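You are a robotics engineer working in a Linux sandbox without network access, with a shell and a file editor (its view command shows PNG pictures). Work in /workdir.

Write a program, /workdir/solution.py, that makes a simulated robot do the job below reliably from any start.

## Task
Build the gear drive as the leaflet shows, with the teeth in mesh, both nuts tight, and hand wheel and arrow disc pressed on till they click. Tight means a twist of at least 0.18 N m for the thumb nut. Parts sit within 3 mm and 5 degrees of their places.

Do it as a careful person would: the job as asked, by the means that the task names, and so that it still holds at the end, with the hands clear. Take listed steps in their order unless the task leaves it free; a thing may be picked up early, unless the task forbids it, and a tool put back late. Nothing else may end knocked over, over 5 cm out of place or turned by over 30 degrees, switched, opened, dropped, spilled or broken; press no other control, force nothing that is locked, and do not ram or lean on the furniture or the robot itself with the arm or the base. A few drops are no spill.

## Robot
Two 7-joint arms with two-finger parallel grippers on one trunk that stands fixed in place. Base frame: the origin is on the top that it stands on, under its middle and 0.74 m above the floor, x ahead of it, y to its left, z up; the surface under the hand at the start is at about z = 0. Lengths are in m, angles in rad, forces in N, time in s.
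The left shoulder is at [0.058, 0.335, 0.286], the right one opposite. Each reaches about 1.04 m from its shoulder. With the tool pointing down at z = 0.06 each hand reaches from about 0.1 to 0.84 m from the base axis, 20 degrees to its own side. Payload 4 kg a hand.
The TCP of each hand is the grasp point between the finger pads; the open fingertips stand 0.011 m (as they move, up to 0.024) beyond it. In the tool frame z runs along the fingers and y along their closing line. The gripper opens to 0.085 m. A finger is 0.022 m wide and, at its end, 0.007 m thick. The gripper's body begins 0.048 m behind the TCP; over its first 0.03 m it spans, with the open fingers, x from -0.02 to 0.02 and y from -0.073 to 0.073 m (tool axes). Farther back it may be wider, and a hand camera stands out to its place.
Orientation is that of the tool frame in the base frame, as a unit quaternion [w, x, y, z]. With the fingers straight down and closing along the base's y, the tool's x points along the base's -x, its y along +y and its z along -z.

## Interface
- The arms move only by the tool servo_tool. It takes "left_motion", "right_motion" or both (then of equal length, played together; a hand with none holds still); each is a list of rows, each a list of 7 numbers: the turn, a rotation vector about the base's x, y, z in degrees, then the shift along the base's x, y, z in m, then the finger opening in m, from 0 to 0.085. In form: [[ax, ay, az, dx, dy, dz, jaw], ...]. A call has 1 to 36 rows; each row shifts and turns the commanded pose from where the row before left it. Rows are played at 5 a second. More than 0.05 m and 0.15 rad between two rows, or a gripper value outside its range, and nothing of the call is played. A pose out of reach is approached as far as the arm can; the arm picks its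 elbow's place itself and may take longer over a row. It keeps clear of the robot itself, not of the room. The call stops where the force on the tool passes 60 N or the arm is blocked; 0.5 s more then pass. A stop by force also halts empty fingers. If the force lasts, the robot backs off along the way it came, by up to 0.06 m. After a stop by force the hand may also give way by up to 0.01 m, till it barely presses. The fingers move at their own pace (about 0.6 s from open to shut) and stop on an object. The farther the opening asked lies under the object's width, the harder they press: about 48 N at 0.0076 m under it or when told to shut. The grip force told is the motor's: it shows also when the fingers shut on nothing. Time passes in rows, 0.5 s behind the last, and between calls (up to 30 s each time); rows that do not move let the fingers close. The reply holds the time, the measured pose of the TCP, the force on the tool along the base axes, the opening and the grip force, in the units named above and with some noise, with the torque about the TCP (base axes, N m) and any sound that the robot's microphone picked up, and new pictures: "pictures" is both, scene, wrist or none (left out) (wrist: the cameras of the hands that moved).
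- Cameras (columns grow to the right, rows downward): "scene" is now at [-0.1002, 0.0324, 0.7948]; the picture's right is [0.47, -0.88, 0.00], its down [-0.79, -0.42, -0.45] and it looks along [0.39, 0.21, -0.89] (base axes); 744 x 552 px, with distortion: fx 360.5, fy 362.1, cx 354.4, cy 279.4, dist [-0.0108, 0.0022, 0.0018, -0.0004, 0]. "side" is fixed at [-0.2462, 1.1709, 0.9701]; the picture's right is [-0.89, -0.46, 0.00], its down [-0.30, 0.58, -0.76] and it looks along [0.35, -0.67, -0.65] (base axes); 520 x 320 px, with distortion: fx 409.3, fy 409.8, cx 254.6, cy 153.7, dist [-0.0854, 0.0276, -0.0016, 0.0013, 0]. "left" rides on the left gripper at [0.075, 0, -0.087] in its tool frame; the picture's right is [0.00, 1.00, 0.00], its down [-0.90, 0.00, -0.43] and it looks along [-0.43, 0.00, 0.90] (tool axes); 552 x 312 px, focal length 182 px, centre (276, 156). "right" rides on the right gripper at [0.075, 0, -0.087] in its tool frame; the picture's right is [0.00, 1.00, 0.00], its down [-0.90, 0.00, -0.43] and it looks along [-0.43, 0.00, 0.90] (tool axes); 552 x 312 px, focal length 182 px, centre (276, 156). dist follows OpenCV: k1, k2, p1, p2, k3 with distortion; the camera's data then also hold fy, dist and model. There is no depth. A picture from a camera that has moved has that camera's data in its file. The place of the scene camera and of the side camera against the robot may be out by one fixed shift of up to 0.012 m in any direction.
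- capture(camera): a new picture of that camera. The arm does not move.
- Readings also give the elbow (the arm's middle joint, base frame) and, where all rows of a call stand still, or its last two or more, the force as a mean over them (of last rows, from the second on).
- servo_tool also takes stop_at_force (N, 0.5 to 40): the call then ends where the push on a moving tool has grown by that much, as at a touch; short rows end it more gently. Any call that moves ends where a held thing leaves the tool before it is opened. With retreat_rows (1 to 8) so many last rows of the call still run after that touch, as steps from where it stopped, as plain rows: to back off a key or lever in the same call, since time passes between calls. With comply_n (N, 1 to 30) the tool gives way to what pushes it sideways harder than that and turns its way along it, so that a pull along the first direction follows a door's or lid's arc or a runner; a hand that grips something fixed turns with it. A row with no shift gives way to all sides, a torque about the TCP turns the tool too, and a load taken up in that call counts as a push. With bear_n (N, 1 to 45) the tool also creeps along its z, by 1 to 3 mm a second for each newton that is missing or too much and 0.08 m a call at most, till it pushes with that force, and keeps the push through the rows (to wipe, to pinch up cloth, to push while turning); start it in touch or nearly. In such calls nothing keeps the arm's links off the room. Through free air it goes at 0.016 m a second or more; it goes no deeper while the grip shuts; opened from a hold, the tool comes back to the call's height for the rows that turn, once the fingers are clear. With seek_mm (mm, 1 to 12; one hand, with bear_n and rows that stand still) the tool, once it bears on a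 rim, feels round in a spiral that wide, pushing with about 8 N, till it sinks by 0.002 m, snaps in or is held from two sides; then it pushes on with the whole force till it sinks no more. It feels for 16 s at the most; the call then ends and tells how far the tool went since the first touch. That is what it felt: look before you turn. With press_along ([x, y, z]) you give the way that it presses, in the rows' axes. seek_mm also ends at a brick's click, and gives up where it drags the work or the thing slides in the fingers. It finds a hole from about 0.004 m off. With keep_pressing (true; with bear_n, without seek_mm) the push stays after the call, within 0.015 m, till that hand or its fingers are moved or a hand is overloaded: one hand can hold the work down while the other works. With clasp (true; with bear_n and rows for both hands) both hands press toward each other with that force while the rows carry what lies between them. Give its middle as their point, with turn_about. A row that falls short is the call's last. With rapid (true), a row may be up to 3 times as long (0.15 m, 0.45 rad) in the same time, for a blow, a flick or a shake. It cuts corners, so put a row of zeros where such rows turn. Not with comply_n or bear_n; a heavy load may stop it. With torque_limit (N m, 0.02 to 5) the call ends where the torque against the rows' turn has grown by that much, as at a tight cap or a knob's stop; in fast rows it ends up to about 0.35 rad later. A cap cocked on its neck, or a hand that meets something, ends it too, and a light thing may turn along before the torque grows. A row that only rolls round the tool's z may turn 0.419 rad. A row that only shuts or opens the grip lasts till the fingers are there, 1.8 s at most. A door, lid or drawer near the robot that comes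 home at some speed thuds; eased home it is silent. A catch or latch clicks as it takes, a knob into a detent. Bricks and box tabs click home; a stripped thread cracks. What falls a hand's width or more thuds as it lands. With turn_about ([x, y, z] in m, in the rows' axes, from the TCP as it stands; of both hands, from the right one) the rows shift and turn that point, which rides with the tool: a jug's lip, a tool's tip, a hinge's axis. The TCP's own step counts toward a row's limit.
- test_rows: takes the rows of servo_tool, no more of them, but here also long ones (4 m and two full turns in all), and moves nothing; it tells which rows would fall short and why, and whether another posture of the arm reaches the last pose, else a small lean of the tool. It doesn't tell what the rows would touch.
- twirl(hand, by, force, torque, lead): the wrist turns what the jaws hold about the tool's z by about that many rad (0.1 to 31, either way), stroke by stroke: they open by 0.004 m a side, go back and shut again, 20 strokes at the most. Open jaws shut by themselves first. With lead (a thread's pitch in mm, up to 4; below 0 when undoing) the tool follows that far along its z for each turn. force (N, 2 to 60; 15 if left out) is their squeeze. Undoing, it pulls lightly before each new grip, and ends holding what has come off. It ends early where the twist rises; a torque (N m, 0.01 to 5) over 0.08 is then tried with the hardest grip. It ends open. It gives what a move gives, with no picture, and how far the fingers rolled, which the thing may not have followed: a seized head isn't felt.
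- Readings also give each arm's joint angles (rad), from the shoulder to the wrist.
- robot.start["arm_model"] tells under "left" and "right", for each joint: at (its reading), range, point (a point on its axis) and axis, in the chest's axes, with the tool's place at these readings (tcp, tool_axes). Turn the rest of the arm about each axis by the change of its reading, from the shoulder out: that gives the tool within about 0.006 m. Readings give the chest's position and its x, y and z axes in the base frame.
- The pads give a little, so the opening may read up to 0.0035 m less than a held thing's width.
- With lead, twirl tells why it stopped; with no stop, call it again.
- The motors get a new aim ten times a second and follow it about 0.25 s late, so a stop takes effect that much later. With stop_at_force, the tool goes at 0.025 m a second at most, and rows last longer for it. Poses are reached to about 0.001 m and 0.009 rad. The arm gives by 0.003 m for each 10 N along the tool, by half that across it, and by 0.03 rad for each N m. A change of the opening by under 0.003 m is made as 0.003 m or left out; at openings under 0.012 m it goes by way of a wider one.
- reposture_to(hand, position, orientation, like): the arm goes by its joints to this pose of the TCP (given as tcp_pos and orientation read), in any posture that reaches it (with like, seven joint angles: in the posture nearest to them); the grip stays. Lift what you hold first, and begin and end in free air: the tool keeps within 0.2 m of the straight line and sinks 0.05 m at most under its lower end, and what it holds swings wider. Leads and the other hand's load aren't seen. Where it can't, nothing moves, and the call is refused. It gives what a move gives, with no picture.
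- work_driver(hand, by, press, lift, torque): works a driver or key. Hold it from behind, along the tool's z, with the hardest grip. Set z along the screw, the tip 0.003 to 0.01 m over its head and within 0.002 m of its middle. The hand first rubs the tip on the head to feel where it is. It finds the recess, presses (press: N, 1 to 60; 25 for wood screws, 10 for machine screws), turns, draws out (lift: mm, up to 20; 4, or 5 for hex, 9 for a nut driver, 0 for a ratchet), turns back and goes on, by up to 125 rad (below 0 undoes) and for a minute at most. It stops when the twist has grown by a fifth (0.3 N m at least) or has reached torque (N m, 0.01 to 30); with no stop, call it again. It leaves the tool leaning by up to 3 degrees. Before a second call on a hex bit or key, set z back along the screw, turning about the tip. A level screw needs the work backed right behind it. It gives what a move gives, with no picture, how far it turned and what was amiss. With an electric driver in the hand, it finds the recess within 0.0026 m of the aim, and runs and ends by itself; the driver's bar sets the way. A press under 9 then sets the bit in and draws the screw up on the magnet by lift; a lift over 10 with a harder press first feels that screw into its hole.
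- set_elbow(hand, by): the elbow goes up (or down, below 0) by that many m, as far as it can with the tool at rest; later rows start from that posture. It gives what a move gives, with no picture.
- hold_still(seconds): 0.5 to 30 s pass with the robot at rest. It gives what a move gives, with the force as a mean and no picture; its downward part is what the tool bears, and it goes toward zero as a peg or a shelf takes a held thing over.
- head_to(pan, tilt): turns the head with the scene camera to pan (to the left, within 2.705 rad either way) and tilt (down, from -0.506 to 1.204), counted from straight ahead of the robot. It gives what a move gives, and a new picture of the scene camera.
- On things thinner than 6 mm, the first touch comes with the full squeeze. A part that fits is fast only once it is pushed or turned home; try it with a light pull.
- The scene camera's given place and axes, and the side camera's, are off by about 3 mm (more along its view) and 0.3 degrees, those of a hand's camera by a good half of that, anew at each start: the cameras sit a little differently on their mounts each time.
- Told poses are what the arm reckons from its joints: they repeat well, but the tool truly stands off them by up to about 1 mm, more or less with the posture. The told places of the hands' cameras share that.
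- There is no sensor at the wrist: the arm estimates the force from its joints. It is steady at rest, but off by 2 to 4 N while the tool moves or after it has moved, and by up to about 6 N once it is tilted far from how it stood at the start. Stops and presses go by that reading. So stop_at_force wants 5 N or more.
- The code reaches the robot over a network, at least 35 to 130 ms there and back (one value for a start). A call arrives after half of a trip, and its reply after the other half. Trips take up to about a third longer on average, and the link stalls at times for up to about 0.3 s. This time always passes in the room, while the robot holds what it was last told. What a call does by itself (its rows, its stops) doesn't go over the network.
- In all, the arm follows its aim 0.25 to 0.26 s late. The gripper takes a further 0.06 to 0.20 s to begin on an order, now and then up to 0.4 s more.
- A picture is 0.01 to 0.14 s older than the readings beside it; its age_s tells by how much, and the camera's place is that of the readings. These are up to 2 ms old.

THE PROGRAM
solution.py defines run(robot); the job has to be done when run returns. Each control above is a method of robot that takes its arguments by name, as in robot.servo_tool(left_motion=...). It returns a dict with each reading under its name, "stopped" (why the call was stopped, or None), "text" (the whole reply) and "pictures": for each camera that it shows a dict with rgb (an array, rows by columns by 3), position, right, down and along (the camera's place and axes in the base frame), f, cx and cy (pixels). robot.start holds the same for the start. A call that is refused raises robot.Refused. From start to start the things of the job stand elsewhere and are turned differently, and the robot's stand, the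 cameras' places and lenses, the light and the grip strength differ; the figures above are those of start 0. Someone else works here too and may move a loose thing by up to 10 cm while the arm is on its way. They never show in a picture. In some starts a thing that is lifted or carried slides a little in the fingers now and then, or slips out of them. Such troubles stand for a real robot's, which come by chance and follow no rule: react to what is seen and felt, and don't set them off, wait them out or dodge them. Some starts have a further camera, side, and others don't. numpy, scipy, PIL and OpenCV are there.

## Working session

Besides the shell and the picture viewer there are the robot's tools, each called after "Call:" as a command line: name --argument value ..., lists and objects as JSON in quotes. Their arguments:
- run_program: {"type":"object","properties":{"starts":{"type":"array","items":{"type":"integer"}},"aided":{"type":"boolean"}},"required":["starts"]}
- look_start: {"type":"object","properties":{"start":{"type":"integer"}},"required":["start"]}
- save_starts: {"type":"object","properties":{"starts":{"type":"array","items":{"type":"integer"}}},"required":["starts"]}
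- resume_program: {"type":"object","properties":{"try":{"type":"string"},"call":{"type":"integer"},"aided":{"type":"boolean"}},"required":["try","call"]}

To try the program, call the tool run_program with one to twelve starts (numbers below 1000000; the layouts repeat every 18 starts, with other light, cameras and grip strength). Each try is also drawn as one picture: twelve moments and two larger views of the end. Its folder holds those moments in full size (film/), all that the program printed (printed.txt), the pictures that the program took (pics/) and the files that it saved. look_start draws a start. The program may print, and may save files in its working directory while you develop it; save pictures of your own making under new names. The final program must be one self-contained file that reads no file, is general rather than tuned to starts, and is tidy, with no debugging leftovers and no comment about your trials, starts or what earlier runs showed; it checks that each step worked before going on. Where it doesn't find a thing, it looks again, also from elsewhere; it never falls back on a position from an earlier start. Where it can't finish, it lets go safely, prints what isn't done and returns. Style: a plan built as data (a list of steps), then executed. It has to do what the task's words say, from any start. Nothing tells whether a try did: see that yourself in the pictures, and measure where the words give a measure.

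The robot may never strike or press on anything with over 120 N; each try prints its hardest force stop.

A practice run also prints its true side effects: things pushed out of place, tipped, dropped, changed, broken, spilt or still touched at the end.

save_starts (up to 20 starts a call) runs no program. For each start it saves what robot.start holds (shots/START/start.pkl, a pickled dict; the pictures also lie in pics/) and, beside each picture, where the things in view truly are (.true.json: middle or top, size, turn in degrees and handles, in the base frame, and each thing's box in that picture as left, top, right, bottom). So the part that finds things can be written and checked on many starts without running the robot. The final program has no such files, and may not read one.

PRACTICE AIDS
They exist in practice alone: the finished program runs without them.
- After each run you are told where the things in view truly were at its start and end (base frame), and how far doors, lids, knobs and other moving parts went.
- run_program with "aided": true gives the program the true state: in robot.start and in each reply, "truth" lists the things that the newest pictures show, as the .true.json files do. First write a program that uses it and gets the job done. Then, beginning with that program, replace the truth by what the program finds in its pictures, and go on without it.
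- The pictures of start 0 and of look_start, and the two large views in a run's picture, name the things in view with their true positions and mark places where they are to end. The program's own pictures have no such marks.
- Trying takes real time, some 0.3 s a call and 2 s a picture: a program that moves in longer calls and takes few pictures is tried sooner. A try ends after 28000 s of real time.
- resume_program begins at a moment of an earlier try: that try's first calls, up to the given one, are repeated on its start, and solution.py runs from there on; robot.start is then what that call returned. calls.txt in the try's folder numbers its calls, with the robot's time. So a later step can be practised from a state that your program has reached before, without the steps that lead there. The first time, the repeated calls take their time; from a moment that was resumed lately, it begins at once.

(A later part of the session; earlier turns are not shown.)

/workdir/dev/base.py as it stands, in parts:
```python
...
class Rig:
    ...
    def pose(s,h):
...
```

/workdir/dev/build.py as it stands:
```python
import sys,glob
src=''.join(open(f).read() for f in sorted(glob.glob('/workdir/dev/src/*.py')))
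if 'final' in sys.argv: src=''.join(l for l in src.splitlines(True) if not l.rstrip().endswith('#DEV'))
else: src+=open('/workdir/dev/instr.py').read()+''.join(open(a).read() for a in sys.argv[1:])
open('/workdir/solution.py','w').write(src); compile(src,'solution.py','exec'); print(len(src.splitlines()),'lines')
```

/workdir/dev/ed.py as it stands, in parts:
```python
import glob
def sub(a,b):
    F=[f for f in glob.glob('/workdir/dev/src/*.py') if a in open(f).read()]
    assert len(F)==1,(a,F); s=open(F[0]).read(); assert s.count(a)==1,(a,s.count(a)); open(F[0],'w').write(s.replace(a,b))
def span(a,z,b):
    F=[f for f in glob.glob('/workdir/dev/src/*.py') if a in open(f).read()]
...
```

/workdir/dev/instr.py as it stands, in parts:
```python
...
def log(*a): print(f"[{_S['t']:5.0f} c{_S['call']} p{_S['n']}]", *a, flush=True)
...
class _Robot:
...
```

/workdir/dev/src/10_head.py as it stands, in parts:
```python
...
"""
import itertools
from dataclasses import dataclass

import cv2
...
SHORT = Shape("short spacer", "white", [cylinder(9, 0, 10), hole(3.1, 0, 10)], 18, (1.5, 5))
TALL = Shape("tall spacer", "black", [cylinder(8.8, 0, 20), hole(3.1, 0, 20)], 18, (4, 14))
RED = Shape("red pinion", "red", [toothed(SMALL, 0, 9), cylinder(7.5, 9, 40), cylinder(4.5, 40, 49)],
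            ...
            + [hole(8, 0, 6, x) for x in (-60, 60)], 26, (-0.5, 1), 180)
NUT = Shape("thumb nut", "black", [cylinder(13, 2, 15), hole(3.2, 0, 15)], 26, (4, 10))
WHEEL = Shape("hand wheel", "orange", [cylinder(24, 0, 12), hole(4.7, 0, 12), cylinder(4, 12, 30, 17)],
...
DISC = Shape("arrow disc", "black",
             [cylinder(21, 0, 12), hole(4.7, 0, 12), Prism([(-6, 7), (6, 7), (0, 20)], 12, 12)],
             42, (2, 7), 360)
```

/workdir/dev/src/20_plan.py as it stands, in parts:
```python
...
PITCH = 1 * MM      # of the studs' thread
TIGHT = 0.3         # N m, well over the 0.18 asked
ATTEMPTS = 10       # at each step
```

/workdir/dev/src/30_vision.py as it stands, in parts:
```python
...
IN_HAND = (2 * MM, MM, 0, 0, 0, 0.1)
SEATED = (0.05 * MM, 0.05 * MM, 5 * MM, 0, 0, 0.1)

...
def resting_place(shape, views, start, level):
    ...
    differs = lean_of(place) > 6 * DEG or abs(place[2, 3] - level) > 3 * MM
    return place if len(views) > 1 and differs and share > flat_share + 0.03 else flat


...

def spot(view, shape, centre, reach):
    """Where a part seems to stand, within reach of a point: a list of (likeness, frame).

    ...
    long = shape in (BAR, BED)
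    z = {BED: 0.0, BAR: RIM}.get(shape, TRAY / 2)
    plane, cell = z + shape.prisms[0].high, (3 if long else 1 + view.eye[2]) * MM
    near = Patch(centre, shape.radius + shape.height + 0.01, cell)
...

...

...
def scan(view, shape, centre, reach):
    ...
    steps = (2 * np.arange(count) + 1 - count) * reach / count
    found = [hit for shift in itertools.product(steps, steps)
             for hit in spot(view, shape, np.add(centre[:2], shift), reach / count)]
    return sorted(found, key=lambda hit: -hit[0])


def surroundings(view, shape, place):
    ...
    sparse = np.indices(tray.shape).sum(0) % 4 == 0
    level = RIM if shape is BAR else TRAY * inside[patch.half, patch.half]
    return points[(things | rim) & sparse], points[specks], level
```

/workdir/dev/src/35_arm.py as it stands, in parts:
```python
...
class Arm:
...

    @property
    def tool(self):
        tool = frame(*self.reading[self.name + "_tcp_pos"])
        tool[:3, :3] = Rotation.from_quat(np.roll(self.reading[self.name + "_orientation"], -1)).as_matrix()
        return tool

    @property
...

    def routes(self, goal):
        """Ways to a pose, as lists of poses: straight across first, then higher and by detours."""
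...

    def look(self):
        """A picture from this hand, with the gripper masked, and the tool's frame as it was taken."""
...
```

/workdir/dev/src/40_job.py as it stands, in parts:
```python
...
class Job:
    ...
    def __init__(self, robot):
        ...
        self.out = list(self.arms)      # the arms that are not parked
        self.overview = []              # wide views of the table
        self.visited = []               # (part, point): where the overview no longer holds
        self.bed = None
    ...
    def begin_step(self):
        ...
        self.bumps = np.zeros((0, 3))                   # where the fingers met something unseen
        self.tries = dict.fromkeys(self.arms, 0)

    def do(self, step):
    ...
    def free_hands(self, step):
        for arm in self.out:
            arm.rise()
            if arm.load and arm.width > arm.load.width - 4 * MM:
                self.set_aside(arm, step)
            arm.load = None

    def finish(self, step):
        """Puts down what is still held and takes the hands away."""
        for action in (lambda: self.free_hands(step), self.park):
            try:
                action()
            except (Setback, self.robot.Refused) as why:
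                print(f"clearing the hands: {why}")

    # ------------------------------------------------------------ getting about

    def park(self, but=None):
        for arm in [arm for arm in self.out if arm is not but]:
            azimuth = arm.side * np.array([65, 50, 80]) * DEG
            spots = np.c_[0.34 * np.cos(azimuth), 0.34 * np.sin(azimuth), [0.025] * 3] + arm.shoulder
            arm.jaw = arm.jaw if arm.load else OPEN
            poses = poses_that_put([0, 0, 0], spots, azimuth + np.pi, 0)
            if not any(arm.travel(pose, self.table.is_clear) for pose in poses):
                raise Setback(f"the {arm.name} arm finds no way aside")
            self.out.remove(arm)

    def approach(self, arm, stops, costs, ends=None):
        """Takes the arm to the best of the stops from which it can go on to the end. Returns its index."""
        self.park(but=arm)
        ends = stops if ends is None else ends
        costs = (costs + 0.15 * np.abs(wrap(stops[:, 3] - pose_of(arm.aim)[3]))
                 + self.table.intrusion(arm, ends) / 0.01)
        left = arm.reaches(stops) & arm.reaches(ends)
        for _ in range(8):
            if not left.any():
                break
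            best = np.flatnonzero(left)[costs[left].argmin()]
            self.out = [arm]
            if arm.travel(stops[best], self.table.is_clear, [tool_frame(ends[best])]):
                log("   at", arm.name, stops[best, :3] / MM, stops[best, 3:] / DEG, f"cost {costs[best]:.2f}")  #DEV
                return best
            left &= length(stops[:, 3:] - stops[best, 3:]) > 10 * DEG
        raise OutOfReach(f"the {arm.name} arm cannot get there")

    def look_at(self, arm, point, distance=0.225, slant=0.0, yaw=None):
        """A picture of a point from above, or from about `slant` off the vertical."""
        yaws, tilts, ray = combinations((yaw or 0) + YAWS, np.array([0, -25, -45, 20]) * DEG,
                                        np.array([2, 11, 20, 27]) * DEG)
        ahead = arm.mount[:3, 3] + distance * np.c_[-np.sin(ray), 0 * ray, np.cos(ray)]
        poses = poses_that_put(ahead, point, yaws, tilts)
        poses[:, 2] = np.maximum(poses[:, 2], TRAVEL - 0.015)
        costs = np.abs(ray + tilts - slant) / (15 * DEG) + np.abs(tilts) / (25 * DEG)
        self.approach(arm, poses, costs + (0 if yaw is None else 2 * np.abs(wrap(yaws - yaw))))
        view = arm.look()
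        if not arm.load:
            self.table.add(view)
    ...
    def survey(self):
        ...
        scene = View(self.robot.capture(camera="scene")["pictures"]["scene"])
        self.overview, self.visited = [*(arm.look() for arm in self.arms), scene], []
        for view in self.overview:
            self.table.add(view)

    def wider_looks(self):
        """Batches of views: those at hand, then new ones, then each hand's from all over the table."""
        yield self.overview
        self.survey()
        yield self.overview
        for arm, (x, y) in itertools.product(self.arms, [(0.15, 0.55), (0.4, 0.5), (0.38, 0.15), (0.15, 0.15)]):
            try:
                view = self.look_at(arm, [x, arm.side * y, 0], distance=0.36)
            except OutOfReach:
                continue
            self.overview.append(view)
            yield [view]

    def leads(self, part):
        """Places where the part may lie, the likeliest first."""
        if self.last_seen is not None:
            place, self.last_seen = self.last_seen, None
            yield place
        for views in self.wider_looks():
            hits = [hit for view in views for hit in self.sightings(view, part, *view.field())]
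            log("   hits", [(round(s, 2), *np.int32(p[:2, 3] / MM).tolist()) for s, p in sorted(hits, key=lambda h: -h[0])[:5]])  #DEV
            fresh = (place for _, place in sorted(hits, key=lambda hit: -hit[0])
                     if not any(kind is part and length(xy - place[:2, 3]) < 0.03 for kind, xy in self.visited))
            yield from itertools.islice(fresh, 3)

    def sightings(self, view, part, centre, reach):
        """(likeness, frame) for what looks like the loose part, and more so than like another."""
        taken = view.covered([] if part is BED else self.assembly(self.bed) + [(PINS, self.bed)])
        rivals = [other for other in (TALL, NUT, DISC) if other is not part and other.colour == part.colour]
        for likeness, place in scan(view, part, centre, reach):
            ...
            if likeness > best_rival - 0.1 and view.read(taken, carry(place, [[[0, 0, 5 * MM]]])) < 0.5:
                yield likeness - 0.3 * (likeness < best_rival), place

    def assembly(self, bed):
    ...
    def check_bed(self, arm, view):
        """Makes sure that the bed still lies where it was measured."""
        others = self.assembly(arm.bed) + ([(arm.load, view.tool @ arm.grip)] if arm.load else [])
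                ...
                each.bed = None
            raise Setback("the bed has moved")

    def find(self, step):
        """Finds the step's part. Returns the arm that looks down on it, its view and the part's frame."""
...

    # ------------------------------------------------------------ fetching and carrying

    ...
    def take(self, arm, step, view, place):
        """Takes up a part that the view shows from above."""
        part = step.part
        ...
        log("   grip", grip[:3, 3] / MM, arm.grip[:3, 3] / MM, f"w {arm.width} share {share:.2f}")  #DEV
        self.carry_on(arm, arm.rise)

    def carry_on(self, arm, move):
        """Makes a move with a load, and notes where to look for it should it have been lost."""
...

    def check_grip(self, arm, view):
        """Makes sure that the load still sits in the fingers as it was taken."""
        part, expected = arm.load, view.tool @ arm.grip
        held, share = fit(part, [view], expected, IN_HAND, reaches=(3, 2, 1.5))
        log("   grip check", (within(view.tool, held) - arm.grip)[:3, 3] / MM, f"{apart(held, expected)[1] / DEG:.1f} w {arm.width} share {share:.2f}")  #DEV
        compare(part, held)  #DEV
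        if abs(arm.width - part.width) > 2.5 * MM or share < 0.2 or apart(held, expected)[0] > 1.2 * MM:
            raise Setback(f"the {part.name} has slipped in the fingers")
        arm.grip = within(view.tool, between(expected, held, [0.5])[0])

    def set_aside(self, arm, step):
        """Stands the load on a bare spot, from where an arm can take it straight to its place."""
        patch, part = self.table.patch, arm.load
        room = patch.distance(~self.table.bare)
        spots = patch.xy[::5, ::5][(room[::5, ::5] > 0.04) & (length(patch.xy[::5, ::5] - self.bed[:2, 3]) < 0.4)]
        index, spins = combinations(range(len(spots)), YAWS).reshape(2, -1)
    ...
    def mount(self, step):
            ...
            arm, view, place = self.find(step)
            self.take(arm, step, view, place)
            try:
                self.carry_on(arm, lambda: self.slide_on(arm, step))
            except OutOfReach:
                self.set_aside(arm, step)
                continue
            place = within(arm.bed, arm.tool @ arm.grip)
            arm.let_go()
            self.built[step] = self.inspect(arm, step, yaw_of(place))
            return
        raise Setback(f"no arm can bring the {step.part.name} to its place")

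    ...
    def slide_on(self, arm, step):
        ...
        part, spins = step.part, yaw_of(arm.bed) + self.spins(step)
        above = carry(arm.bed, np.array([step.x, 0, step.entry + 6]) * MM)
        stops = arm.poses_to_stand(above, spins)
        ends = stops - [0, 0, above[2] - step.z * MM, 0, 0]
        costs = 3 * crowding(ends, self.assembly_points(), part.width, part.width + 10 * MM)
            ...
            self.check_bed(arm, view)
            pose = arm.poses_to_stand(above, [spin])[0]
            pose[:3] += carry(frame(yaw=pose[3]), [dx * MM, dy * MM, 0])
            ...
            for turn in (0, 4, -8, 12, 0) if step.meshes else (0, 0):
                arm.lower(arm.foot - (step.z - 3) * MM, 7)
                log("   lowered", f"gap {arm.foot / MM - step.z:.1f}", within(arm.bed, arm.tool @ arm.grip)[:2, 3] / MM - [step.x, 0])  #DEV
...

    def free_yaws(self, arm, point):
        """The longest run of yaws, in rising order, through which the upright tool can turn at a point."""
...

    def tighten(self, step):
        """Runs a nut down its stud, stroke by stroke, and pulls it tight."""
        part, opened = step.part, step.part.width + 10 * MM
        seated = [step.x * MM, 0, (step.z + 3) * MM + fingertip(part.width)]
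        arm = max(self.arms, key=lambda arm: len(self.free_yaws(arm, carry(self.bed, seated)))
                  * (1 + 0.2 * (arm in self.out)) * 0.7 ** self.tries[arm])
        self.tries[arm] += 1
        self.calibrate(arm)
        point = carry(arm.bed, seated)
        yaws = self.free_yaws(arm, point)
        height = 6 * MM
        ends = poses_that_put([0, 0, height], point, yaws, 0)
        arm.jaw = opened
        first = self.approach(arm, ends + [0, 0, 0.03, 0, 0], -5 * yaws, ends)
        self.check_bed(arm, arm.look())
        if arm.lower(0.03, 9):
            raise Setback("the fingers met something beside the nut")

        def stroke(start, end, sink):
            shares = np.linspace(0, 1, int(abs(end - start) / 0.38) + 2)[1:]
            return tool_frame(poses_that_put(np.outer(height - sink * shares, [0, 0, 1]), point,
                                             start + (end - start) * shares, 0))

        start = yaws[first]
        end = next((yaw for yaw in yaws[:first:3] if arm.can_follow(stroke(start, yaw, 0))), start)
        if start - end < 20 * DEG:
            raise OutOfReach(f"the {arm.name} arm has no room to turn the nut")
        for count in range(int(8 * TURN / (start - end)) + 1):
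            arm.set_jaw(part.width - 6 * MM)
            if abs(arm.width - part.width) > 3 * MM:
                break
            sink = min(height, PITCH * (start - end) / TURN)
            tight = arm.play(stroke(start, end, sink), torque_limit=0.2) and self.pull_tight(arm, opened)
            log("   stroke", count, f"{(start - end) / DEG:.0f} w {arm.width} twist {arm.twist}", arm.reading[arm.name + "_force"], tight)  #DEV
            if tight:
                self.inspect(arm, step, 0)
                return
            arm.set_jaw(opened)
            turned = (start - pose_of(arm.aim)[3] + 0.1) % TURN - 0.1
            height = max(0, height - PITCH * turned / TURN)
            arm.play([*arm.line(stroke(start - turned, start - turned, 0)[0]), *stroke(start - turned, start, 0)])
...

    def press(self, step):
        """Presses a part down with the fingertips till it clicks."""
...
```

```bash
cd /workdir && cat > tmp/p1.py <<'E'

def run(robot):
    np.set_printoptions(precision=2)
    robot=_Robot(robot); job=Job(robot); L,R=job.arms
    clear=lambda a,r: True
    def q(a): return np.array(a.reading[a.name+'_joint angles'])
    for n in (1,3,8,20):
        t=[]
        for _ in range(8): R.play([R.aim]*n); t.append(R.twist)
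        log('rows',n,t,np.std(t).round(3))
    print(R.reading['text'][-900:])
    for s in (0.5,2):
        t=[]
        for _ in range(8): d=robot.hold_still(seconds=s); t.append(d['right_wrist_torque'][2])
        log('hold',s,t,np.std(t).round(3))
    print(d['text'][-500:])
    def rep(a,like):
        t0=time.time()
        try:
            a.reading=robot.reposture_to(hand=a.name,position=a.reading[a.name+'_tcp_pos'],orientation=a.reading[a.name+'_orientation'],like=[float(x) for x in like]); a.aim=a.tool
            log('rep',q(a),a.reading['stopped'],round(time.time()-t0,1))
        except robot.Refused as e: log('refused',e,round(time.time()-t0,1))
    L.reading=d
    L.travel(np.array([0.26,0.68,0.3,np.pi+1.05,0]),clear); log(q(L))
    for by in (0.2,-0.1,0.2):
        L.reading=robot.set_elbow(hand='left',by=by); L.aim=L.tool; log('elbow',by,q(L),L.reading['left_elbow'],L.reading['stopped'],L.tool[:3,3])
    good=q(L)
    for _ in range(2):
        f=good.copy(); f[0]+=np.pi-0.3; f[1]*=-1; f[2]+=np.pi-0.3
        rep(L,f)
        L.reading=robot.set_elbow(hand='left',by=0.2); log('elbow',q(L))
        rep(L,good)
E
python dev/build.py tmp/p1.py
```

```text
1398 lines
```

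Call:
run_program --starts '[0]' --aided true

```text
start 0: the program ran to its end; ended at 143 s after 59 calls; force stops 0; side effects: none; picture: runs/011_start0/film.png
truly, at the start (base frame, m): gear drive bed middle [0.303, 0.323, 0.031], turned -154.0 degrees; red pinion middle [0.415, 0.58, 0.03], turned -90.0 degrees; yellow double gear middle [0.33, 0.5, 0.015], turned -90.0 degrees; green double gear middle [0.325, 0.582, 0.015], turned -90.0 degrees; blue gear middle [0.415, 0.502, 0.02], turned -90.0 degrees; short spacer middle [0.154, 0.49, 0.005], turned 146.0 degrees; short spacer middle [0.138, 0.541, 0.005], turned 74.0 degrees; tall spacer middle [0.22, 0.602, 0.015], turned 107.0 degrees; bridge bar middle [0.345, -0.046, 0.016], turned 0.0 degrees; thumb nut middle [0.125, -0.029, 0.008], turned -85.0 degrees; thumb nut middle [0.116, 0.079, 0.008], turned -99.0 degrees; orange hand wheel middle [0.453, 0.075, 0.02], turned -157.0 degrees; black arrow disc middle [0.35, 0.022, 0.011], turned 0.0 degrees; fittings tray middle [0.345, 0.01, 0.007], turned -90.0 degrees; gear tray middle [0.33, 0.54, 0.006], turned -90.0 degrees; teal t-shirt middle [0.292, 0.838, 0.044], its own corners (two of the hem, then the upper outer ends) [[0.198, 0.83, 0.003], [0.302, 0.856, 0.002], [0.211, 0.709, 0.012], [0.223, 0.897, 0.001]], the middle of its top edge [0.402, 0.806, 0.005], 12% lying open
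truly, at the end (base frame, m): gear drive bed middle [0.303, 0.323, 0.031], turned -154.0 degrees; red pinion middle [0.415, 0.58, 0.03], turned -90.0 degrees; yellow double gear middle [0.33, 0.5, 0.015], turned -90.0 degrees; green double gear middle [0.325, 0.582, 0.015], turned -90.0 degrees; blue gear middle [0.415, 0.502, 0.02], turned -90.0 degrees; short spacer middle [0.154, 0.49, 0.005], turned 146.0 degrees; short spacer middle [0.138, 0.541, 0.005], turned 74.0 degrees; tall spacer middle [0.22, 0.602, 0.015], turned 107.0 degrees; bridge bar middle [0.345, -0.046, 0.016], turned 0.0 degrees; thumb nut middle [0.125, -0.029, 0.008], turned -85.0 degrees; thumb nut middle [0.116, 0.079, 0.008], turned -99.0 degrees; orange hand wheel middle [0.453, 0.075, 0.02], turned -157.0 degrees; black arrow disc middle [0.35, 0.022, 0.011], turned 0.0 degrees; fittings tray middle [0.345, 0.01, 0.007], turned -90.0 degrees; teal t-shirt middle [0.292, 0.838, 0.044], its own corners (two of the hem, then the upper outer ends) [[0.198, 0.83, 0.003], [0.302, 0.856, 0.002], [0.211, 0.709, 0.012], [0.223, 0.897, 0.001]], the middle of its top edge [0.402, 0.806, 0.005], 12% lying open; gear tray middle [0.33, 0.54, 0.006], turned -90.0 degrees
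 [0.01, 0.0, 0.02, 0.02, 0.01, 0.03, 0.02, 0.01] 0.009
[   69 c32 p0] rows 20 [0.0, 0.01, 0.02, 0.04, 0.03, 0.04, 0.01, 0.02] 0.014
time_s: 69.1
left_tcp_pos: [0.4423, 0.6304, 0.2858]
left_orientation: [0.0, 0.0, 1.0, 0.0]
left_force: [-0.1, 0.2, 0.0]
left_mean force: [-0.19, 0.11, 0.01]
left_wrist_torque: [-0.03, -0.01, 0.0]
left_width: 0.0853
left_finger_force: 0.0
left_joint angles: [-0.438, 0.449, 0.367, 1.368, -0.161, 1.353, -2.335]
left_elbow: [0.2249, 0.4138, 0.6638]
right_tcp_pos: [0.3761, 0.014, 0.2512]
right_orientation: [0.0, 0.0, 1.0, 0.0]
right_force: [-0.3, -0.2, 0.0]
right_mean force: [-0.2, -0.14, 0.12]
right_wrist_torque: [0.0, -0.13, 0.02]
right_width: 0.0853
right_finger_force: 0.0
right_joint angles: [0.791, 0.424, -0.052, 1.501, 0.023, 1.216, 2.295]
right_elbow: [0.1851, -0.2109, 0.6692]
right joints allow a turn about the tool's z of: [6.283, -0.873]
chest position: [-0.0001, 0.0001, 0.2859]
chest axes: [[1.0, 0.0, 0.0], [0.0, 1.0, 0.0], [0.0, 0.0, 1.0]]
head pan, tilt: [0.494, 1.107]
[   77 c40 p0] hold 0.5 [0.02, 0.03, 0.03, 0.02, 0.01, 0.02, 0.02, 0.03] 0.007
[   98 c48 p0] hold 2 [0.02, 0.02, 0.01, 0.01, 0.03, 0.03, 0.01, 0.03] 0.009
2249, 0.4138, 0.6638]
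right_tcp_pos: [0.3761, 0.014, 0.2512]
right_orientation: [0.0, 0.0, 1.0, 0.0]
right_force: [-0.2, -0.1, 0.1]
right_mean force: [-0.3, -0.1, 0.07]
right_wrist_torque: [-0.01, -0.11, 0.03]
right_width: 0.0853
right_finger_force: 0.0
right_joint angles: [0.791, 0.424, -0.052, 1.501, 0.023, 1.216, 2.295]
right_elbow: [0.1851, -0.2109, 0.6692]
chest position: [-0.0001, 0.0001, 0.2859]
chest axes: [[1.0, 0.0, 0.0], [0.0, 1.0, 0.0], [0.0, 0.0, 1.0]]
head pan, tilt: [0.494, 1.107]
[  102 c50 p0] [-0.97  0.24  0.1   1.61 -0.02  1.3   0.04]
[  103 c51 p0] elbow 0.2 [-0.97  0.24  0.1   1.61 -0.02  1.3   0.03] [0.1121, 0.4159, 0.6952] None [0.26 0.68 0.3 ]
[  106 c52 p0] elbow -0.1 [-0.11  0.71  1.71  1.64 -0.7   1.61  0.79] [0.336, 0.3739, 0.6] None [0.26 0.68 0.3 ]
[  110 c53 p0] elbow 0.2 [-0.93  0.24  0.17  1.61 -0.04  1.3   0.05] [0.1162, 0.4132, 0.695] None [0.26 0.68 0.3 ]
[  118 c54 p0] rep [ 1.79 -0.24  2.84  1.62  0.07  1.29 -0.01] None 5.9
[  119 c55 p0] elbow [ 1.79 -0.24  2.84  1.62  0.07  1.29 -0.01]
[  126 c56 p0] rep [-0.92  0.23  0.18  1.62 -0.04  1.29  0.06] None 5.6
[  134 c57 p0] rep [ 1.79 -0.24  2.85  1.62  0.07  1.29  0.  ] None 6.0
[  135 c58 p0] elbow [ 1.79 -0.24  2.85  1.62  0.07  1.29  0.  ]
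[  142 c59 p0] rep [-0.92  0.23  0.17  1.62 -0.04  1.29  0.06] None 5.9
```

```bash
cd /workdir && cat > tmp/e2.py <<'E'
import sys; sys.path.insert(0,'dev')
from ed import *
sub('[cylinder(8.8, 0, 20), hole','[cylinder(8.8, 0.3, 19.7), hole')
sub('[cylinder(13, 2, 15), hole(3.2, 0, 15)]','[cylinder(13, 4, 14.6), hole(3.1, 0, 15)]')
sub('[cylinder(21, 0, 12), hole','[cylinder(21, 0.6, 12), hole')
E
python tmp/e2.py; cat > tmp/c.py <<'E'
exec(open('/workdir/dev/rv.py').read())
import time
runs=sys.argv[1:]
for run in runs:
    P=step_parts(run); gs=tagged(run,r'grip \[')
    for n in tagged(run,'grip check'):
        if n-1 not in gs: continue
        part=P[n]; v0,v=rv(run,n-1),rv(run,n); grip=v.d['grip']; t=truth_t(v,part)
        ex=v.tool@grip; err=within(v.tool,frame(*t['centre']))[:3,3]-carry(grip,[0,0,part.height/2])
        _,s0=fit(part,[v0],v0.tool@grip,IN_HAND,reaches=(3,2,1.5)); _,s1=fit(part,[v],ex,IN_HAND,reaches=(3,2,1.5))
        F=(0.3*MM,0.5*MM,2*MM,0,0,0.05); t0=time.time()
        h0,_=fit(part,[v0],v0.tool@grip,F,reaches=(2,1.5))
        h,s2=max((fit(part,[v],v.tool@frame(z=dz*MM)@grip,F,reaches=(2,1.5)) for dz in range(-8,9,2)),key=lambda r:r[1])
        print(run[-7:],n,part.name[:6],f'tilt {pose_of(v.tool)[4]/DEG:3.0f} true',(err/MM).round(1),f's {s0:.2f} {s1:.2f} {s2:.2f}',((within(v0.tool,h0)-grip)[[0,2],3]/MM).round(1),((within(v.tool,h)-grip)[[0,2],3]/MM).round(1))
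E
python tmp/c.py 010_start0 010_start3 010_start6 010_start9
```

```text
_start0 12 short  tilt  15 true [ 0.1 -0.2  0. ] s 0.45 0.57 0.56 [-0.   0.1] [-0.  -0.1]
_start0 17 tall s tilt  14 true [-0.8  0.4  0.5] s 0.52 0.55 0.55 [0.  0.1] [-0.  0.]
_start0 22 red pi tilt  -1 true [-0.4  0.4 -0. ] s 0.49 0.49 0.53 [-0.2  0.8] [-0.3  0.8]
_start0 27 yellow tilt  -0 true [ 0.  -0.5 -0. ] s 0.70 0.68 0.68 [-0.1  0.1] [-0.1  0.1]
_start0 32 short  tilt  15 true [ 0.2 -0.3  0.6] s 0.47 0.53 0.53 [0. 0.] [-0.4  0.8]
_start0 37 green  tilt  15 true [-0.7  0.5 -0.3] s 0.57 0.57 0.60 [-0.1  0.2] [-0.6  0.8]
_start0 42 blue g tilt  30 true [ 0.  -0.3 -0.5] s 0.62 0.59 0.65 [-0.   0.1] [-0.7  1.2]
_start0 52 bridge tilt   0 true [-0.1  0.2 -0.8] s 0.74 0.77 0.82 [ 0.2 -0.4] [ 0.2 -0.4]
_start0 57 thumb  tilt  15 true [ 0.  -0.1  0.7] s 0.58 0.71 0.72 [0.  0.1] [-0.4  0.7]
_start0 65 thumb  tilt  -6 true [-0.2 -0.   0.2] s 0.56 0.50 0.52 [-0.   0.1] [-0.1  0.3]
_start3 12 short  tilt   0 true [-0.8 -0.7 -0.2] s 0.47 0.62 0.63 [ 0.  -0.1] [ 0.1 -0.7]
_start3 17 tall s tilt -15 true [-0.7  0.3 -0.4] s 0.59 0.45 0.45 [0. 0.] [-0.2  0.4]
_start3 22 red pi tilt   0 true [-0.5 -0.6 -0.2] s 0.41 0.35 0.38 [-0.2  0.6] [-0.2 -7.2]
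_start3 27 yellow tilt  -0 true [-0.2 -0.6  0.3] s 0.67 0.65 0.66 [ 0.1 -0.1] [ 0.  -0.1]
_start3 32 short  tilt   0 true [-0.3  0.4 -0.4] s 0.67 0.54 0.53 [0. 0.] [ 0.1 -0.3]
_start3 37 green  tilt  -1 true [-0.4 -0.7 -5.9] s 0.48 0.15 0.53 [-0.  0.] [-0.4 -5.2]
_start3 42 green  tilt   0 true [-0.1 -0.9 -0.5] s 0.55 0.52 0.53 [-0.1  0.2] [-0.2  0.1]
_start3 47 blue g tilt  -0 true [-0.6  0.  -0.4] s 0.51 0.51 0.51 [-0.1  0.2] [-0.2  0.3]
_start3 52 bridge tilt  -0 true [ 0.5 -0.7  0.5] s 0.70 0.73 0.73 [0. 0.] [-0.1  0.2]
_start3 62 thumb  tilt -15 true [-1.1  0.7  0. ] s 0.76 0.60 0.63 [-0.1  0.2] [-0.2  0.1]
_start3 70 thumb  tilt  31 true [ 0.1  0.8 -1.5] s 0.55 0.58 0.58 [0.1 0.1] [ 0.7 -0.8]
_start3 79 thumb  tilt   0 true [-0.5 -0.1 -0.3] s 0.68 0.57 0.60 [-0.1  0. ] [-0.4  0.2]
_start3 86 hand w tilt   1 true [ 0.2  0.6 -0.9] s 0.73 0.58 0.46 [ 0.1 -0.1] [-0.1  0.4]
_start3 94 arrow  tilt   0 true [-0.7 -0.1  0.2] s 0.40 0.36 0.40 [-0.2  0.9] [-0.4  1.2]
_start6 12 short  tilt   0 true [-0.8 -0.  -0.1] s 0.70 0.61 0.61 [-0.1  0.2] [-0.1 -0.1]
_start6 17 tall s tilt   0 true [ 0.4 -0.1  0.1] s 0.51 0.52 0.54 [ 0.  -0.1] [0.  0.1]
_start6 22 red pi tilt   1 true [-0.2 -0.4 -0.8] s 0.58 0.60 0.63 [-0.2  0.6] [-0.3  0.4]
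_start6 27 yellow tilt   0 true [-0.3 -0.7 -0. ] s 0.72 0.76 0.76 [ 0. -0.] [-0.1  0.1]
_start6 32 short  tilt  -0 true [ 0.  -0.4  0.1] s 0.52 0.65 0.66 [ 0.  -0.1] [ 0.1 -0.3]
_start6 37 green  tilt   0 true [ 0.4 -0.2 -0. ] s 0.48 0.52 0.52 [-0.1  0.2] [-0.2  0.1]
_start6 42 blue g tilt   0 true [-0.4 -0.   0.1] s 0.67 0.70 0.72 [-0.2  0.3] [-0.4  0.5]
_start6 47 bridge tilt   0 true [-0.1 -0.3  0.1] s 0.85 0.85 0.85 [ 0.1 -0.2] [ 0.  -0.1]
_start6 58 thumb  tilt  30 true [-0.8 -0.7 -1.3] s 0.56 0.67 0.66 [0.2 0.1] [0.2 0.1]
_start9 20 short  tilt -15 true [-0.6  0.6 -0.1] s 0.71 0.53 0.56 [-0.1  0.3] [-0.6  0.7]
_start9 25 tall s tilt -15 true [-0.6 -0.1  0.2] s 0.58 0.56 0.55 [ 0.1 -0.1] [ 0.5 -0.5]
_start9 30 red pi tilt  -0 true [-0.3  0.9  0.6] s 0.43 0.41 0.43 [-0.2  0.7] [-0.3  0.6]
_start9 35 yellow tilt   0 true [-0.3 -0.1 -5.4] s 0.76 0.24 0.79 [-0.4  0.5] [-0.6 -4.7]
_start9 40 short  tilt   0 true [ 0.4  0.  -0. ] s 0.51 0.49 0.52 [-0. -0.] [-0.1  0.1]
_start9 45 green  tilt   0 true [ 0.5 -0.2 -0.9] s 0.64 0.71 0.72 [-0.2  0.3] [-0.4  0.5]
_start9 50 blue g tilt   0 true [-0.1 -0.5 -0.1] s 0.68 0.67 0.71 [-0.4  0.7] [-0.5  0.7]
_start9 55 bridge tilt  -0 true [ 0.1 -0.2  2.7] s 0.73 0.52 0.85 [-0.1  0.3] [-0.1  2.5]
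```

```bash
cd /workdir && cat > tmp/e3.py <<'E'
import sys; sys.path.insert(0,'dev')
from ed import *
sub('import itertools\n','import itertools\nfrom contextlib import suppress\n')
sub('TIGHT = 0.3         # N m, well over the 0.18 asked','TIGHT = 0.27        # N m, half as much again as is asked')
# ---- vision
sub('SEATED = (0.05 * MM, 0.05 * MM, 5 * MM, 0, 0, 0.1)','ON_AXIS = (0.4 * MM, 0.4 * MM, 2 * MM, 0, 0, 0.07)')
sub('share > flat_share + 0.03 else flat','share > flat_share + 0.08 else flat')
sub('def spot(view, shape, centre, reach):','def spot(view, shape, centre, reach, z=TRAY / 2):')
sub('''    z = {BED: 0.0, BAR: RIM}.get(shape, TRAY / 2)
''','')
sub('''    found = [hit for shift in itertools.product(steps, steps)
             for hit in spot(view, shape, np.add(centre[:2], shift), reach / count)]
''','''    levels = {BED: [0], BAR: [0, RIM]}.get(shape, [TRAY / 2])
    found = [hit for *shift, z in itertools.product(steps, steps, levels)
             for hit in spot(view, shape, np.add(centre[:2], shift), reach / count, z)]
''')
sub('level = RIM if shape is BAR else','level = place[2, 3] if shape is BAR else')
# ---- arm
sub('''    @property
    def twist(self):''','''    @property
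    def joints(self):
        return self.reading[self.name + "_joint angles"]

    @property
    def twist(self):''')
span('    def routes(self, goal):','    def look(self):','''    def raise_elbow(self):
        self.reading = self.robot.set_elbow(hand=self.name, by=0.2)
        self.aim = self.tool

    def unwind(self, pose):
        """Goes to a parking pose by the joints, to end with none of them wound up."""
        turn = np.roll(Rotation.from_matrix(tool_frame(pose)[:3, :3]).as_quat(), 1)
        self.reading = self.robot.reposture_to(hand=self.name, position=pose[:3].tolist(), orientation=turn.tolist(),
                                               like=[float(wrap(np.pi - pose[3])), 0.25, 0, 1.6, 0, 1.3, 0])
        self.aim = self.tool

    def swing(self, start, end):
        """The poses on the way between two places, each (azimuth, radius, z, yaw, tilt).

        Azimuth and radius are those of the wrist, from the shoulder.
        """
        def poses(count):
            azimuth, radius, z, yaw, tilt = np.linspace(start, end, count + 1).T
            xy = (complex(*self.shoulder[:2]) + radius * np.exp(1j * azimuth)
                  + self.WRIST * np.sin(tilt) * np.exp(1j * yaw))
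            return np.c_[xy.real, xy.imag, z, yaw, tilt]

        steps = np.diff(poses(10), axis=0)
        return poses(int(10 * max(length(steps[:, :3]).max() / 0.04, length(steps[0, 3:]) / 0.13) + 0.95))[1:]

    def routes(self, goal):
        """Ways to a pose, as lists of poses: the plain swing first, then higher ones and detours."""
        poses = np.array([pose_of(self.aim), goal])
        x, y, _ = (carry(tool_frame(poses), [[0, 0, -self.WRIST]])[:, 0] - self.shoulder).T
        azimuth = np.arctan2(y, x)
        start, last = np.c_[azimuth, np.hypot(x, y), poses[:, 2], azimuth + (poses[:, 3] - azimuth) % TURN, poses[:, 4]]
        detours = [None, *itertools.product([0.5, 0.25, 0.75], [0.3, 0.38, 0.46, 0.25])]
        for extra_turn, detour, height in itertools.product([0, TURN], detours, [TRAVEL, 0.2, 0.3]):
            end = last - [0, 0, 0, np.copysign(extra_turn, last[3] - start[3]), 0]
            up, over = (np.r_[place[:2], max(place[2], height), place[3:]] for place in (start, end))
            corners = [start, up, over, end]
            if detour:
                corners.insert(2, up + detour[0] * (over - up))
                corners[2][1] = detour[1]
            legs = np.vstack([self.swing(a, b) for a, b in itertools.pairwise(corners)])
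            yield np.vstack([legs, goal])

    def travel(self, goal, is_clear, onward=()):
        """Goes to a pose, if there is a way there and on through the onward frames."""
        sound = (route for route in self.routes(goal)
                 if self.reaches(route[min(2, len(route) - 1):], 0).all() and is_clear(self, route))
        for route in itertools.islice(sound, 6):
            if self.can_follow(np.array([*tool_frame(route), *onward])):
                self.glide([*self.line(tool_frame(route[0])), *tool_frame(route[1:])])
                return True
        log("   no route", self.name, pose_of(self.aim), goal)  #DEV
        return False

''')
# ---- job
sub('''        self.overview = []              # wide views of the table
''','''        self.overview = []              # the views in which parts are sought
        self.close_ups = []             # views of single parts, which may show others too
''')
sub('''        self.tries = dict.fromkeys(self.arms, 0)
''','''        self.hits = {}                                  # (view, part): its sightings there
        self.tries = dict.fromkeys(self.arms, 0)
''')
span('    def park(self, but=None):','    def look_at(','''    def park(self, but=None):
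        for arm in [arm for arm in self.out if arm is not but]:
            azimuth = arm.side * np.array([70, 55, 85]) * DEG
            spots = np.c_[0.39 * np.cos(azimuth), 0.39 * np.sin(azimuth), [0.01] * 3] + arm.shoulder
            arm.jaw = arm.jaw if arm.load else OPEN
            poses = poses_that_put([0, 0, 0], spots, azimuth + np.pi, 0)
            if not any(arm.travel(pose, self.table.is_clear) for pose in poses):
                arm.play(arm.line(frame(z=0.35 - arm.aim[2, 3]) @ arm.aim))
                arm.unwind(poses[0])
                log("   forced park", arm.name)  #DEV
            elif abs(arm.joints[2]) > 1:
                log("   unwinding", arm.name, arm.joints)  #DEV
                with suppress(self.robot.Refused):
                    arm.unwind(pose_of(arm.aim))
            self.out.remove(arm)

    def approach(self, arm, stops, costs, ends=None):
        """Takes the arm to the best of the stops from which it can go on to the end. Returns its index."""
        ends = stops if ends is None else ends
        intrusion = self.table.intrusion(arm, ends)
        costs = costs + 0.15 * np.abs(wrap(stops[:, 3] - pose_of(arm.aim)[3])) + intrusion / 0.01
        possible = arm.reaches(stops) & arm.reaches(ends) & (intrusion < 0.06)
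        for afresh in (False, True) if possible.any() else ():
            if abs(arm.joints[2]) > 1:
                log("   elbow", arm.name, arm.joints)  #DEV
                arm.raise_elbow()
            self.park(but=None if afresh or abs(arm.joints[2]) > 1.5 else arm)
            self.out, left = [arm], possible.copy()
            for _ in range(6):
                best = np.flatnonzero(left)[costs[left].argmin()]
                if arm.travel(stops[best], self.table.is_clear, [tool_frame(ends[best])]):
                    log("   at", arm.name, stops[best, :3] / MM, stops[best, 3:] / DEG, f"cost {costs[best]:.2f} intr {intrusion[best]:.3f}")  #DEV
                    return best
                left &= length(wrap(stops[:, 3:] - stops[best, 3:])) > 14 * DEG
                if not left.any():
                    break
        raise OutOfReach(f"the {arm.name} arm cannot get there")

''')
sub('''        self.overview, self.visited = [*(arm.look() for arm in self.arms), scene], []
''','''        self.overview, self.close_ups, self.visited = [*(arm.look() for arm in self.arms), scene], [], []
''')
span('    def wider_looks(self):','    def sightings(','''    def wider_looks(self):
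        """Widens the overview step by step. Yields how alike a thing must look to be worth a visit."""
        yield 0.6
        self.overview, self.close_ups = self.overview + self.close_ups, []
        yield 0.6
        self.survey()
        yield 0.55
        for arm, (x, y) in itertools.product(self.arms, [(0.15, 0.55), (0.4, 0.5), (0.38, 0.15), (0.15, 0.15)]):
            with suppress(OutOfReach):
                self.overview.append(self.look_at(arm, [x, arm.side * y, 0], distance=0.36))
                yield 0.6
        yield from [0.35] * 2

    def leads(self, part):
        """Places where the part may lie, the likeliest first."""
        if self.last_seen is not None and part is not BED:
            place, self.last_seen = self.last_seen, None
            yield place
        for least in self.wider_looks():
            for view in self.overview:
                if (view, part) not in self.hits:
                    self.hits[view, part] = list(self.sightings(view, part, *view.field()))
            hits = sorted((hit for view in self.overview for hit in self.hits[view, part]), key=lambda hit: -hit[0])
            log("   hits", least, [(round(s, 2), *np.int32(p[:2, 3] / MM).tolist()) for s, p in hits[:5]])  #DEV
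            fresh = (place for likeness, place in hits if likeness > least
                     and not any(kind is part and length(xy - place[:2, 3]) < 0.03 for kind, xy in self.visited))
            yield from itertools.islice(fresh, 3)

''')
sub('''                yield likeness - 0.3 * (likeness < best_rival), place
''','''                astray = 0 if part is BED else max(0, apart(place, self.bed)[0] - 0.55)
                yield likeness - 0.3 * (likeness < best_rival) - 2 * float(astray), place
''')
span('    def find(self, step):','    # ------------------------------------------------------------ fetching','''    def recognise(self, view, part, lead):
        """The frame of the part that the view shows nearest to a point, or None."""
        hits = [hit for hit in self.sightings(view, part, lead, 0.13) if hit[0] > 0.4]
        log("   near", [(round(s, 2), *np.int32(p[:3, 3] / MM).tolist()) for s, p in hits][::2])  #DEV
        while hits:
            nearest = min((place for _, place in hits), key=lambda place: length(place[:3, 3] - lead))
            same = [place for _, place in hits if apart(place, nearest)[0] < part.radius]
            place, share = max((fit_any_spin(part, [view], place, LEVEL) for place in same[:2]), key=lambda r: r[1])
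            if share > 0.3:
                return place
            hits = [hit for hit in hits if apart(hit[1], nearest)[0] >= part.radius]
        return None

    def find(self, step):
        """Finds the step's part. Returns the arm that looks down on it, its view and the part's frame."""
        part = step.part
        for place in self.leads(part):
            for _ in range(3):
                arm, lead = self.arm_to_fetch(step, place), place[:3, 3]
                self.calibrate(arm)
                arm.jaw = OPEN
                self.visited.append((part, lead[:2]))
                try:
                    view = self.look_at(arm, lead, yaw=yaw_of(place) + np.pi / 2 if part is BAR else None)
                except OutOfReach:
                    self.tries[arm] += 1
                    break
                place = self.recognise(view, part, lead)
                if place is None:
                    break
                if length(place[:2, 3] - lead[:2]) < 0.03:
                    self.visited.append((part, place[:2, 3]))
                    self.close_ups.append(view)
                    self.last_seen = place
                    return arm, view, place
        raise Setback(f"the {part.name} is nowhere to be seen")

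''')
sub('''        """Takes up a part that the view shows from above."""''','''        """Takes up a part that the view shows from above. Tells whether it lay level."""''')
sub('''        self.carry_on(arm, arm.rise)
''','''        self.carry_on(arm, arm.rise)
        return lean_of(place) < 6 * DEG
''')
span('    def check_grip(self','    def set_aside(','''    def check_grip(self, arm, view):
        """Makes sure that the load is still held, and measures how far it has slid along the fingers."""
        part, expected = arm.load, view.tool @ arm.grip
        held, share = fit(part, [view], expected, IN_HAND, reaches=(3, 2, 1.5))
        slid, slid_share = max((fit(part, [view], view.tool @ frame(z=by * MM) @ arm.grip, ON_AXIS, reaches=(2, 1.5))
                                for by in range(-10, 11, 2)), key=lambda result: result[1])
        log("   grip check", (within(view.tool, held) - arm.grip)[:3, 3] / MM, f"{apart(held, expected)[1] / DEG:.1f} w {arm.width} share {share:.2f} slid", (within(view.tool, slid) - arm.grip)[:3, 3] / MM, f"{slid_share:.2f}")  #DEV
        compare(part, expected)  #DEV
        if slid_share > share + 0.1 and apart(slid, expected)[0] > 1.5 * MM:
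            expected, held, share = slid, slid, slid_share
        if abs(arm.width - part.width) > 2.5 * MM or share < 0.25 or apart(held, expected)[0] > 1.3 * MM:
            raise Setback(f"the {part.name} has slipped in the fingers")
        arm.grip = within(view.tool, between(expected, held, [0.5])[0])

''')
sub('''        """Makes sure that the bed still lies where it was measured."""''','''        """Makes sure that the bed still lies about where it was measured, and follows any creep."""''')
sub('''            raise Setback("the bed has moved")
''','''            raise Setback("the bed has moved")
        arm.bed = between(arm.bed, place, [0.4])[0]
''')
sub('''            self.take(arm, step, view, place)
            try:
                self.carry_on(arm, lambda: self.slide_on(arm, step))
            except OutOfReach:
                self.set_aside(arm, step)
                continue
            place = within(arm.bed, arm.tool @ arm.grip)
            arm.let_go()
            self.built[step] = self.inspect(arm, step, yaw_of(place))
            return
''','''            with suppress(OutOfReach):
                if self.take(arm, step, view, place):
                    self.carry_on(arm, lambda: self.slide_on(arm, step))
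                    spin = yaw_of(within(arm.bed, arm.tool @ arm.grip))
                    arm.let_go()
                    self.built[step] = self.inspect(arm, step, spin)
                    return
            self.free_hands(step)
''')
sub('''        above = carry(arm.bed, np.array([step.x, 0, step.entry + 6]) * MM)
        stops = arm.poses_to_stand(above, spins)
''','''        above = np.array([step.x, 0, step.entry + 10]) * MM
        stops = arm.poses_to_stand(carry(arm.bed, above), spins)
''')
sub('pose = arm.poses_to_stand(above, [spin])[0]','pose = arm.poses_to_stand(carry(arm.bed, above), [spin])[0]')
sub('arm.lower(arm.foot - (step.z - 3) * MM, 7)','arm.lower(arm.foot - (step.z - 5) * MM, 7)')
span('''        arm.rise()
        view, seat = arm.look()''','    def free_yaws(','''        arm.rise()
        seat = frame(step.x * MM, 0, step.z * MM, spin)
        for again in (False, True):
            view = self.look_at(arm, carry(arm.bed, seat[:3, 3]), 0.2, 15 * DEG) if again else arm.look()
            place, share = fit(step.part, [view], arm.bed @ seat, ON_AXIS, reaches=(3, 2, 1.5))
            place = within(arm.bed, place)
            log("   inspect", (place - seat)[:3, 3] / MM, f"{wrap(yaw_of(place) - spin) / DEG:.1f} share {share:.2f}")  #DEV
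            compare(step.part, arm.bed @ place)  #DEV
            if share > 0.25 and apart(place, seat)[0] < 3 * MM:
                return frame(*seat[:3, 3], yaw_of(place))
        raise Setback(f"the {step.part.name} does not sit right")

''')
span('    def tighten(self','    def press(self','''    def tighten(self, step):
        """Runs a nut down its stud, stroke by stroke, and pulls it tight."""
        part, opened = step.part, step.part.width + 10 * MM
        seated = [step.x * MM, 0, (step.z + 3) * MM + fingertip(part.width)]
        arm = max(self.arms, key=lambda arm: len(self.free_yaws(arm, carry(self.bed, seated)))
                  * (1 + 0.2 * (arm in self.out)) * 0.7 ** self.tries[arm])
        self.tries[arm] += 1
        self.calibrate(arm)
        yaws, height, arm.jaw = self.free_yaws(arm, carry(arm.bed, seated)), 6 * MM, opened
        ends = poses_that_put([0, 0, height], carry(arm.bed, seated), yaws, 0)
        yaw = yaws[self.approach(arm, ends + [0, 0, 0.03, 0, 0], np.abs(np.arange(len(yaws)) - len(yaws) / 2) / 5, ends)]
        self.check_bed(arm, arm.look())

        def turn_to(end, sink=0.0):
            shares = np.linspace(0, 1, int(abs(end - yaw) / 0.38) + 2)
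            first, *rest = tool_frame(poses_that_put(np.outer(height - sink * shares, [0, 0, 1]),
                                                     carry(arm.bed, seated), yaw + (end - yaw) * shares, 0))
            return np.array([*arm.line(first), *rest])

        def stroke(squeeze, angle):
            """Takes the nut, turns it and lets go. Returns the twist that it stood at the end."""
            nonlocal yaw, height
            arm.play(turn_to(start))
            yaw = start
            arm.set_jaw(part.width - squeeze)
            if not 0 < part.width + MM - arm.width < 2.7 * MM:
                arm.set_jaw(opened)
                raise Setback("the fingers did not close on the nut")
            arm.play(turn_to(start - angle, min(height, PITCH * angle / TURN)), torque_limit=0.6)
            twist = arm.twist
            arm.set_jaw(opened)
            yaw -= (start - pose_of(arm.aim)[3] + 0.1) % TURN - 0.1
            height = max(0, height - PITCH * (start - yaw) / TURN)
            log("   stroke", f"{(start - yaw) / DEG:.0f}/{angle / DEG:.0f} twist {twist - arm.twist:.2f}")  #DEV
            return twist - arm.twist

        if arm.play(arm.line(turn_to(yaw)[-1], 5 * MM), stop_at_force=9):
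            raise Setback("the fingers met something beside the nut")
        start, end = (next((each for each in np.linspace(yaw + arm.joints[6] + limit, yaw, 20)
                            if arm.can_follow(turn_to(each + 0.04 * limit))), yaw) for limit in (2.65, -2.65))
        if start - end < 20 * DEG:
            raise OutOfReach(f"the {arm.name} arm has no room to turn the nut")
        # A light grip slips on the seated nut before the bed turns along; the hard one then goes by small angles.
        for turned in np.arange(0, 9 * TURN, start - end):
            twists = [stroke(3 * MM, start - end) + (turned > 7 * TURN)]
            while twists[-1] > 0.08 and len(twists) < 10:
                twists.append(stroke(part.width, 6 * DEG))
                if np.sum(np.array(twists[1:]) > TIGHT) == 2:
                    self.inspect(arm, step, 0)
                    return
        raise Setback("the nut does not come tight")

''')
E
python tmp/e3.py && python dev/build.py && python -c "import solution"; grep -n SEATED dev/src/*
```

```text
1428 lines
```

```bash
cd /workdir && python - <<'E'
import sys; sys.path.insert(0,'dev')
from ed import *
sub('''                self.calibrate(arm)
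                arm.jaw = OPEN
                self.visited.append((part, lead[:2]))
                try:
''','''                self.visited.append((part, lead[:2]))
                try:
                    self.calibrate(arm)
                    arm.jaw = OPEN
''')
E
python dev/build.py; cat > tmp/c.py <<'E'
exec(open('/workdir/dev/rv.py').read())
import time
class R: start=pickle.load(open('/workdir/shots/0/start.pkl','rb'))
rng=np.random.default_rng(0)
for name,side in (('left',1),('right',-1)):
    a=Arm(R,name,side); P=np.c_[rng.uniform(0,0.5,3000),rng.uniform(-0.4,0.6,3000),rng.uniform(0.06,0.2,3000),rng.uniform(-4,4,3000),rng.choice([0,0,0,-.4,.4,.7],3000)]
    P=P[a.reaches(P)]; idx=[]; mx=np.zeros(2); t0=time.time()
    for i in range(60):
        a.aim=tool_frame(P[2*i])
        for k,r in enumerate(a.routes(P[2*i+1])):
            if a.reaches(r[2:],0).all():
                rows=np.array(a.rows(tool_frame(r))[name+'_motion']); mx=np.maximum(mx,[length(rows[:,:3]).max()*DEG,length(rows[:,3:6]).max()]); assert length(rows[-1,:6])<0.5; break
        else: k=-1
        idx.append(k)
    print(idx,mx.round(3).tolist(),time.time()-t0)
E
python tmp/c.py
```

```text
1428 lines
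[0, 0, 0, 0, 0, 0, 0, 0, 0, 0, 0, 0, 0, 0, 0, 0, 0, 0, 0, 0, 0, 0, 0, 0, 0, 0, 0, 0, 0, 0, 0, 0, 0, 0, 0, 0, 0, 0, 0, 0, 0, 0, 0, 0, 0, 0, 0, 0, 0, 0, 0, 0, 0, 0, 0, 0, 0, 0, 0, 0] [0.13, 0.041] 0.04664731025695801
[0, 0, 0, 0, 0, 0, 0, 0, 0, 0, 0, 0, 2, 0, 0, 0, 0, 0, 0, 0, 0, 0, 0, 0, 0, 0, 0, 0, 0, 0, 0, 0, 1, 0, 0, 0, 0, 0, 0, 0, 0, 0, 0, 0, 0, 0, 0, 0, 0, 0, 0, 0, 0, -1, 0, 0, 0, 0, 0, 0] [0.13, 0.041] 0.10134673118591309
```

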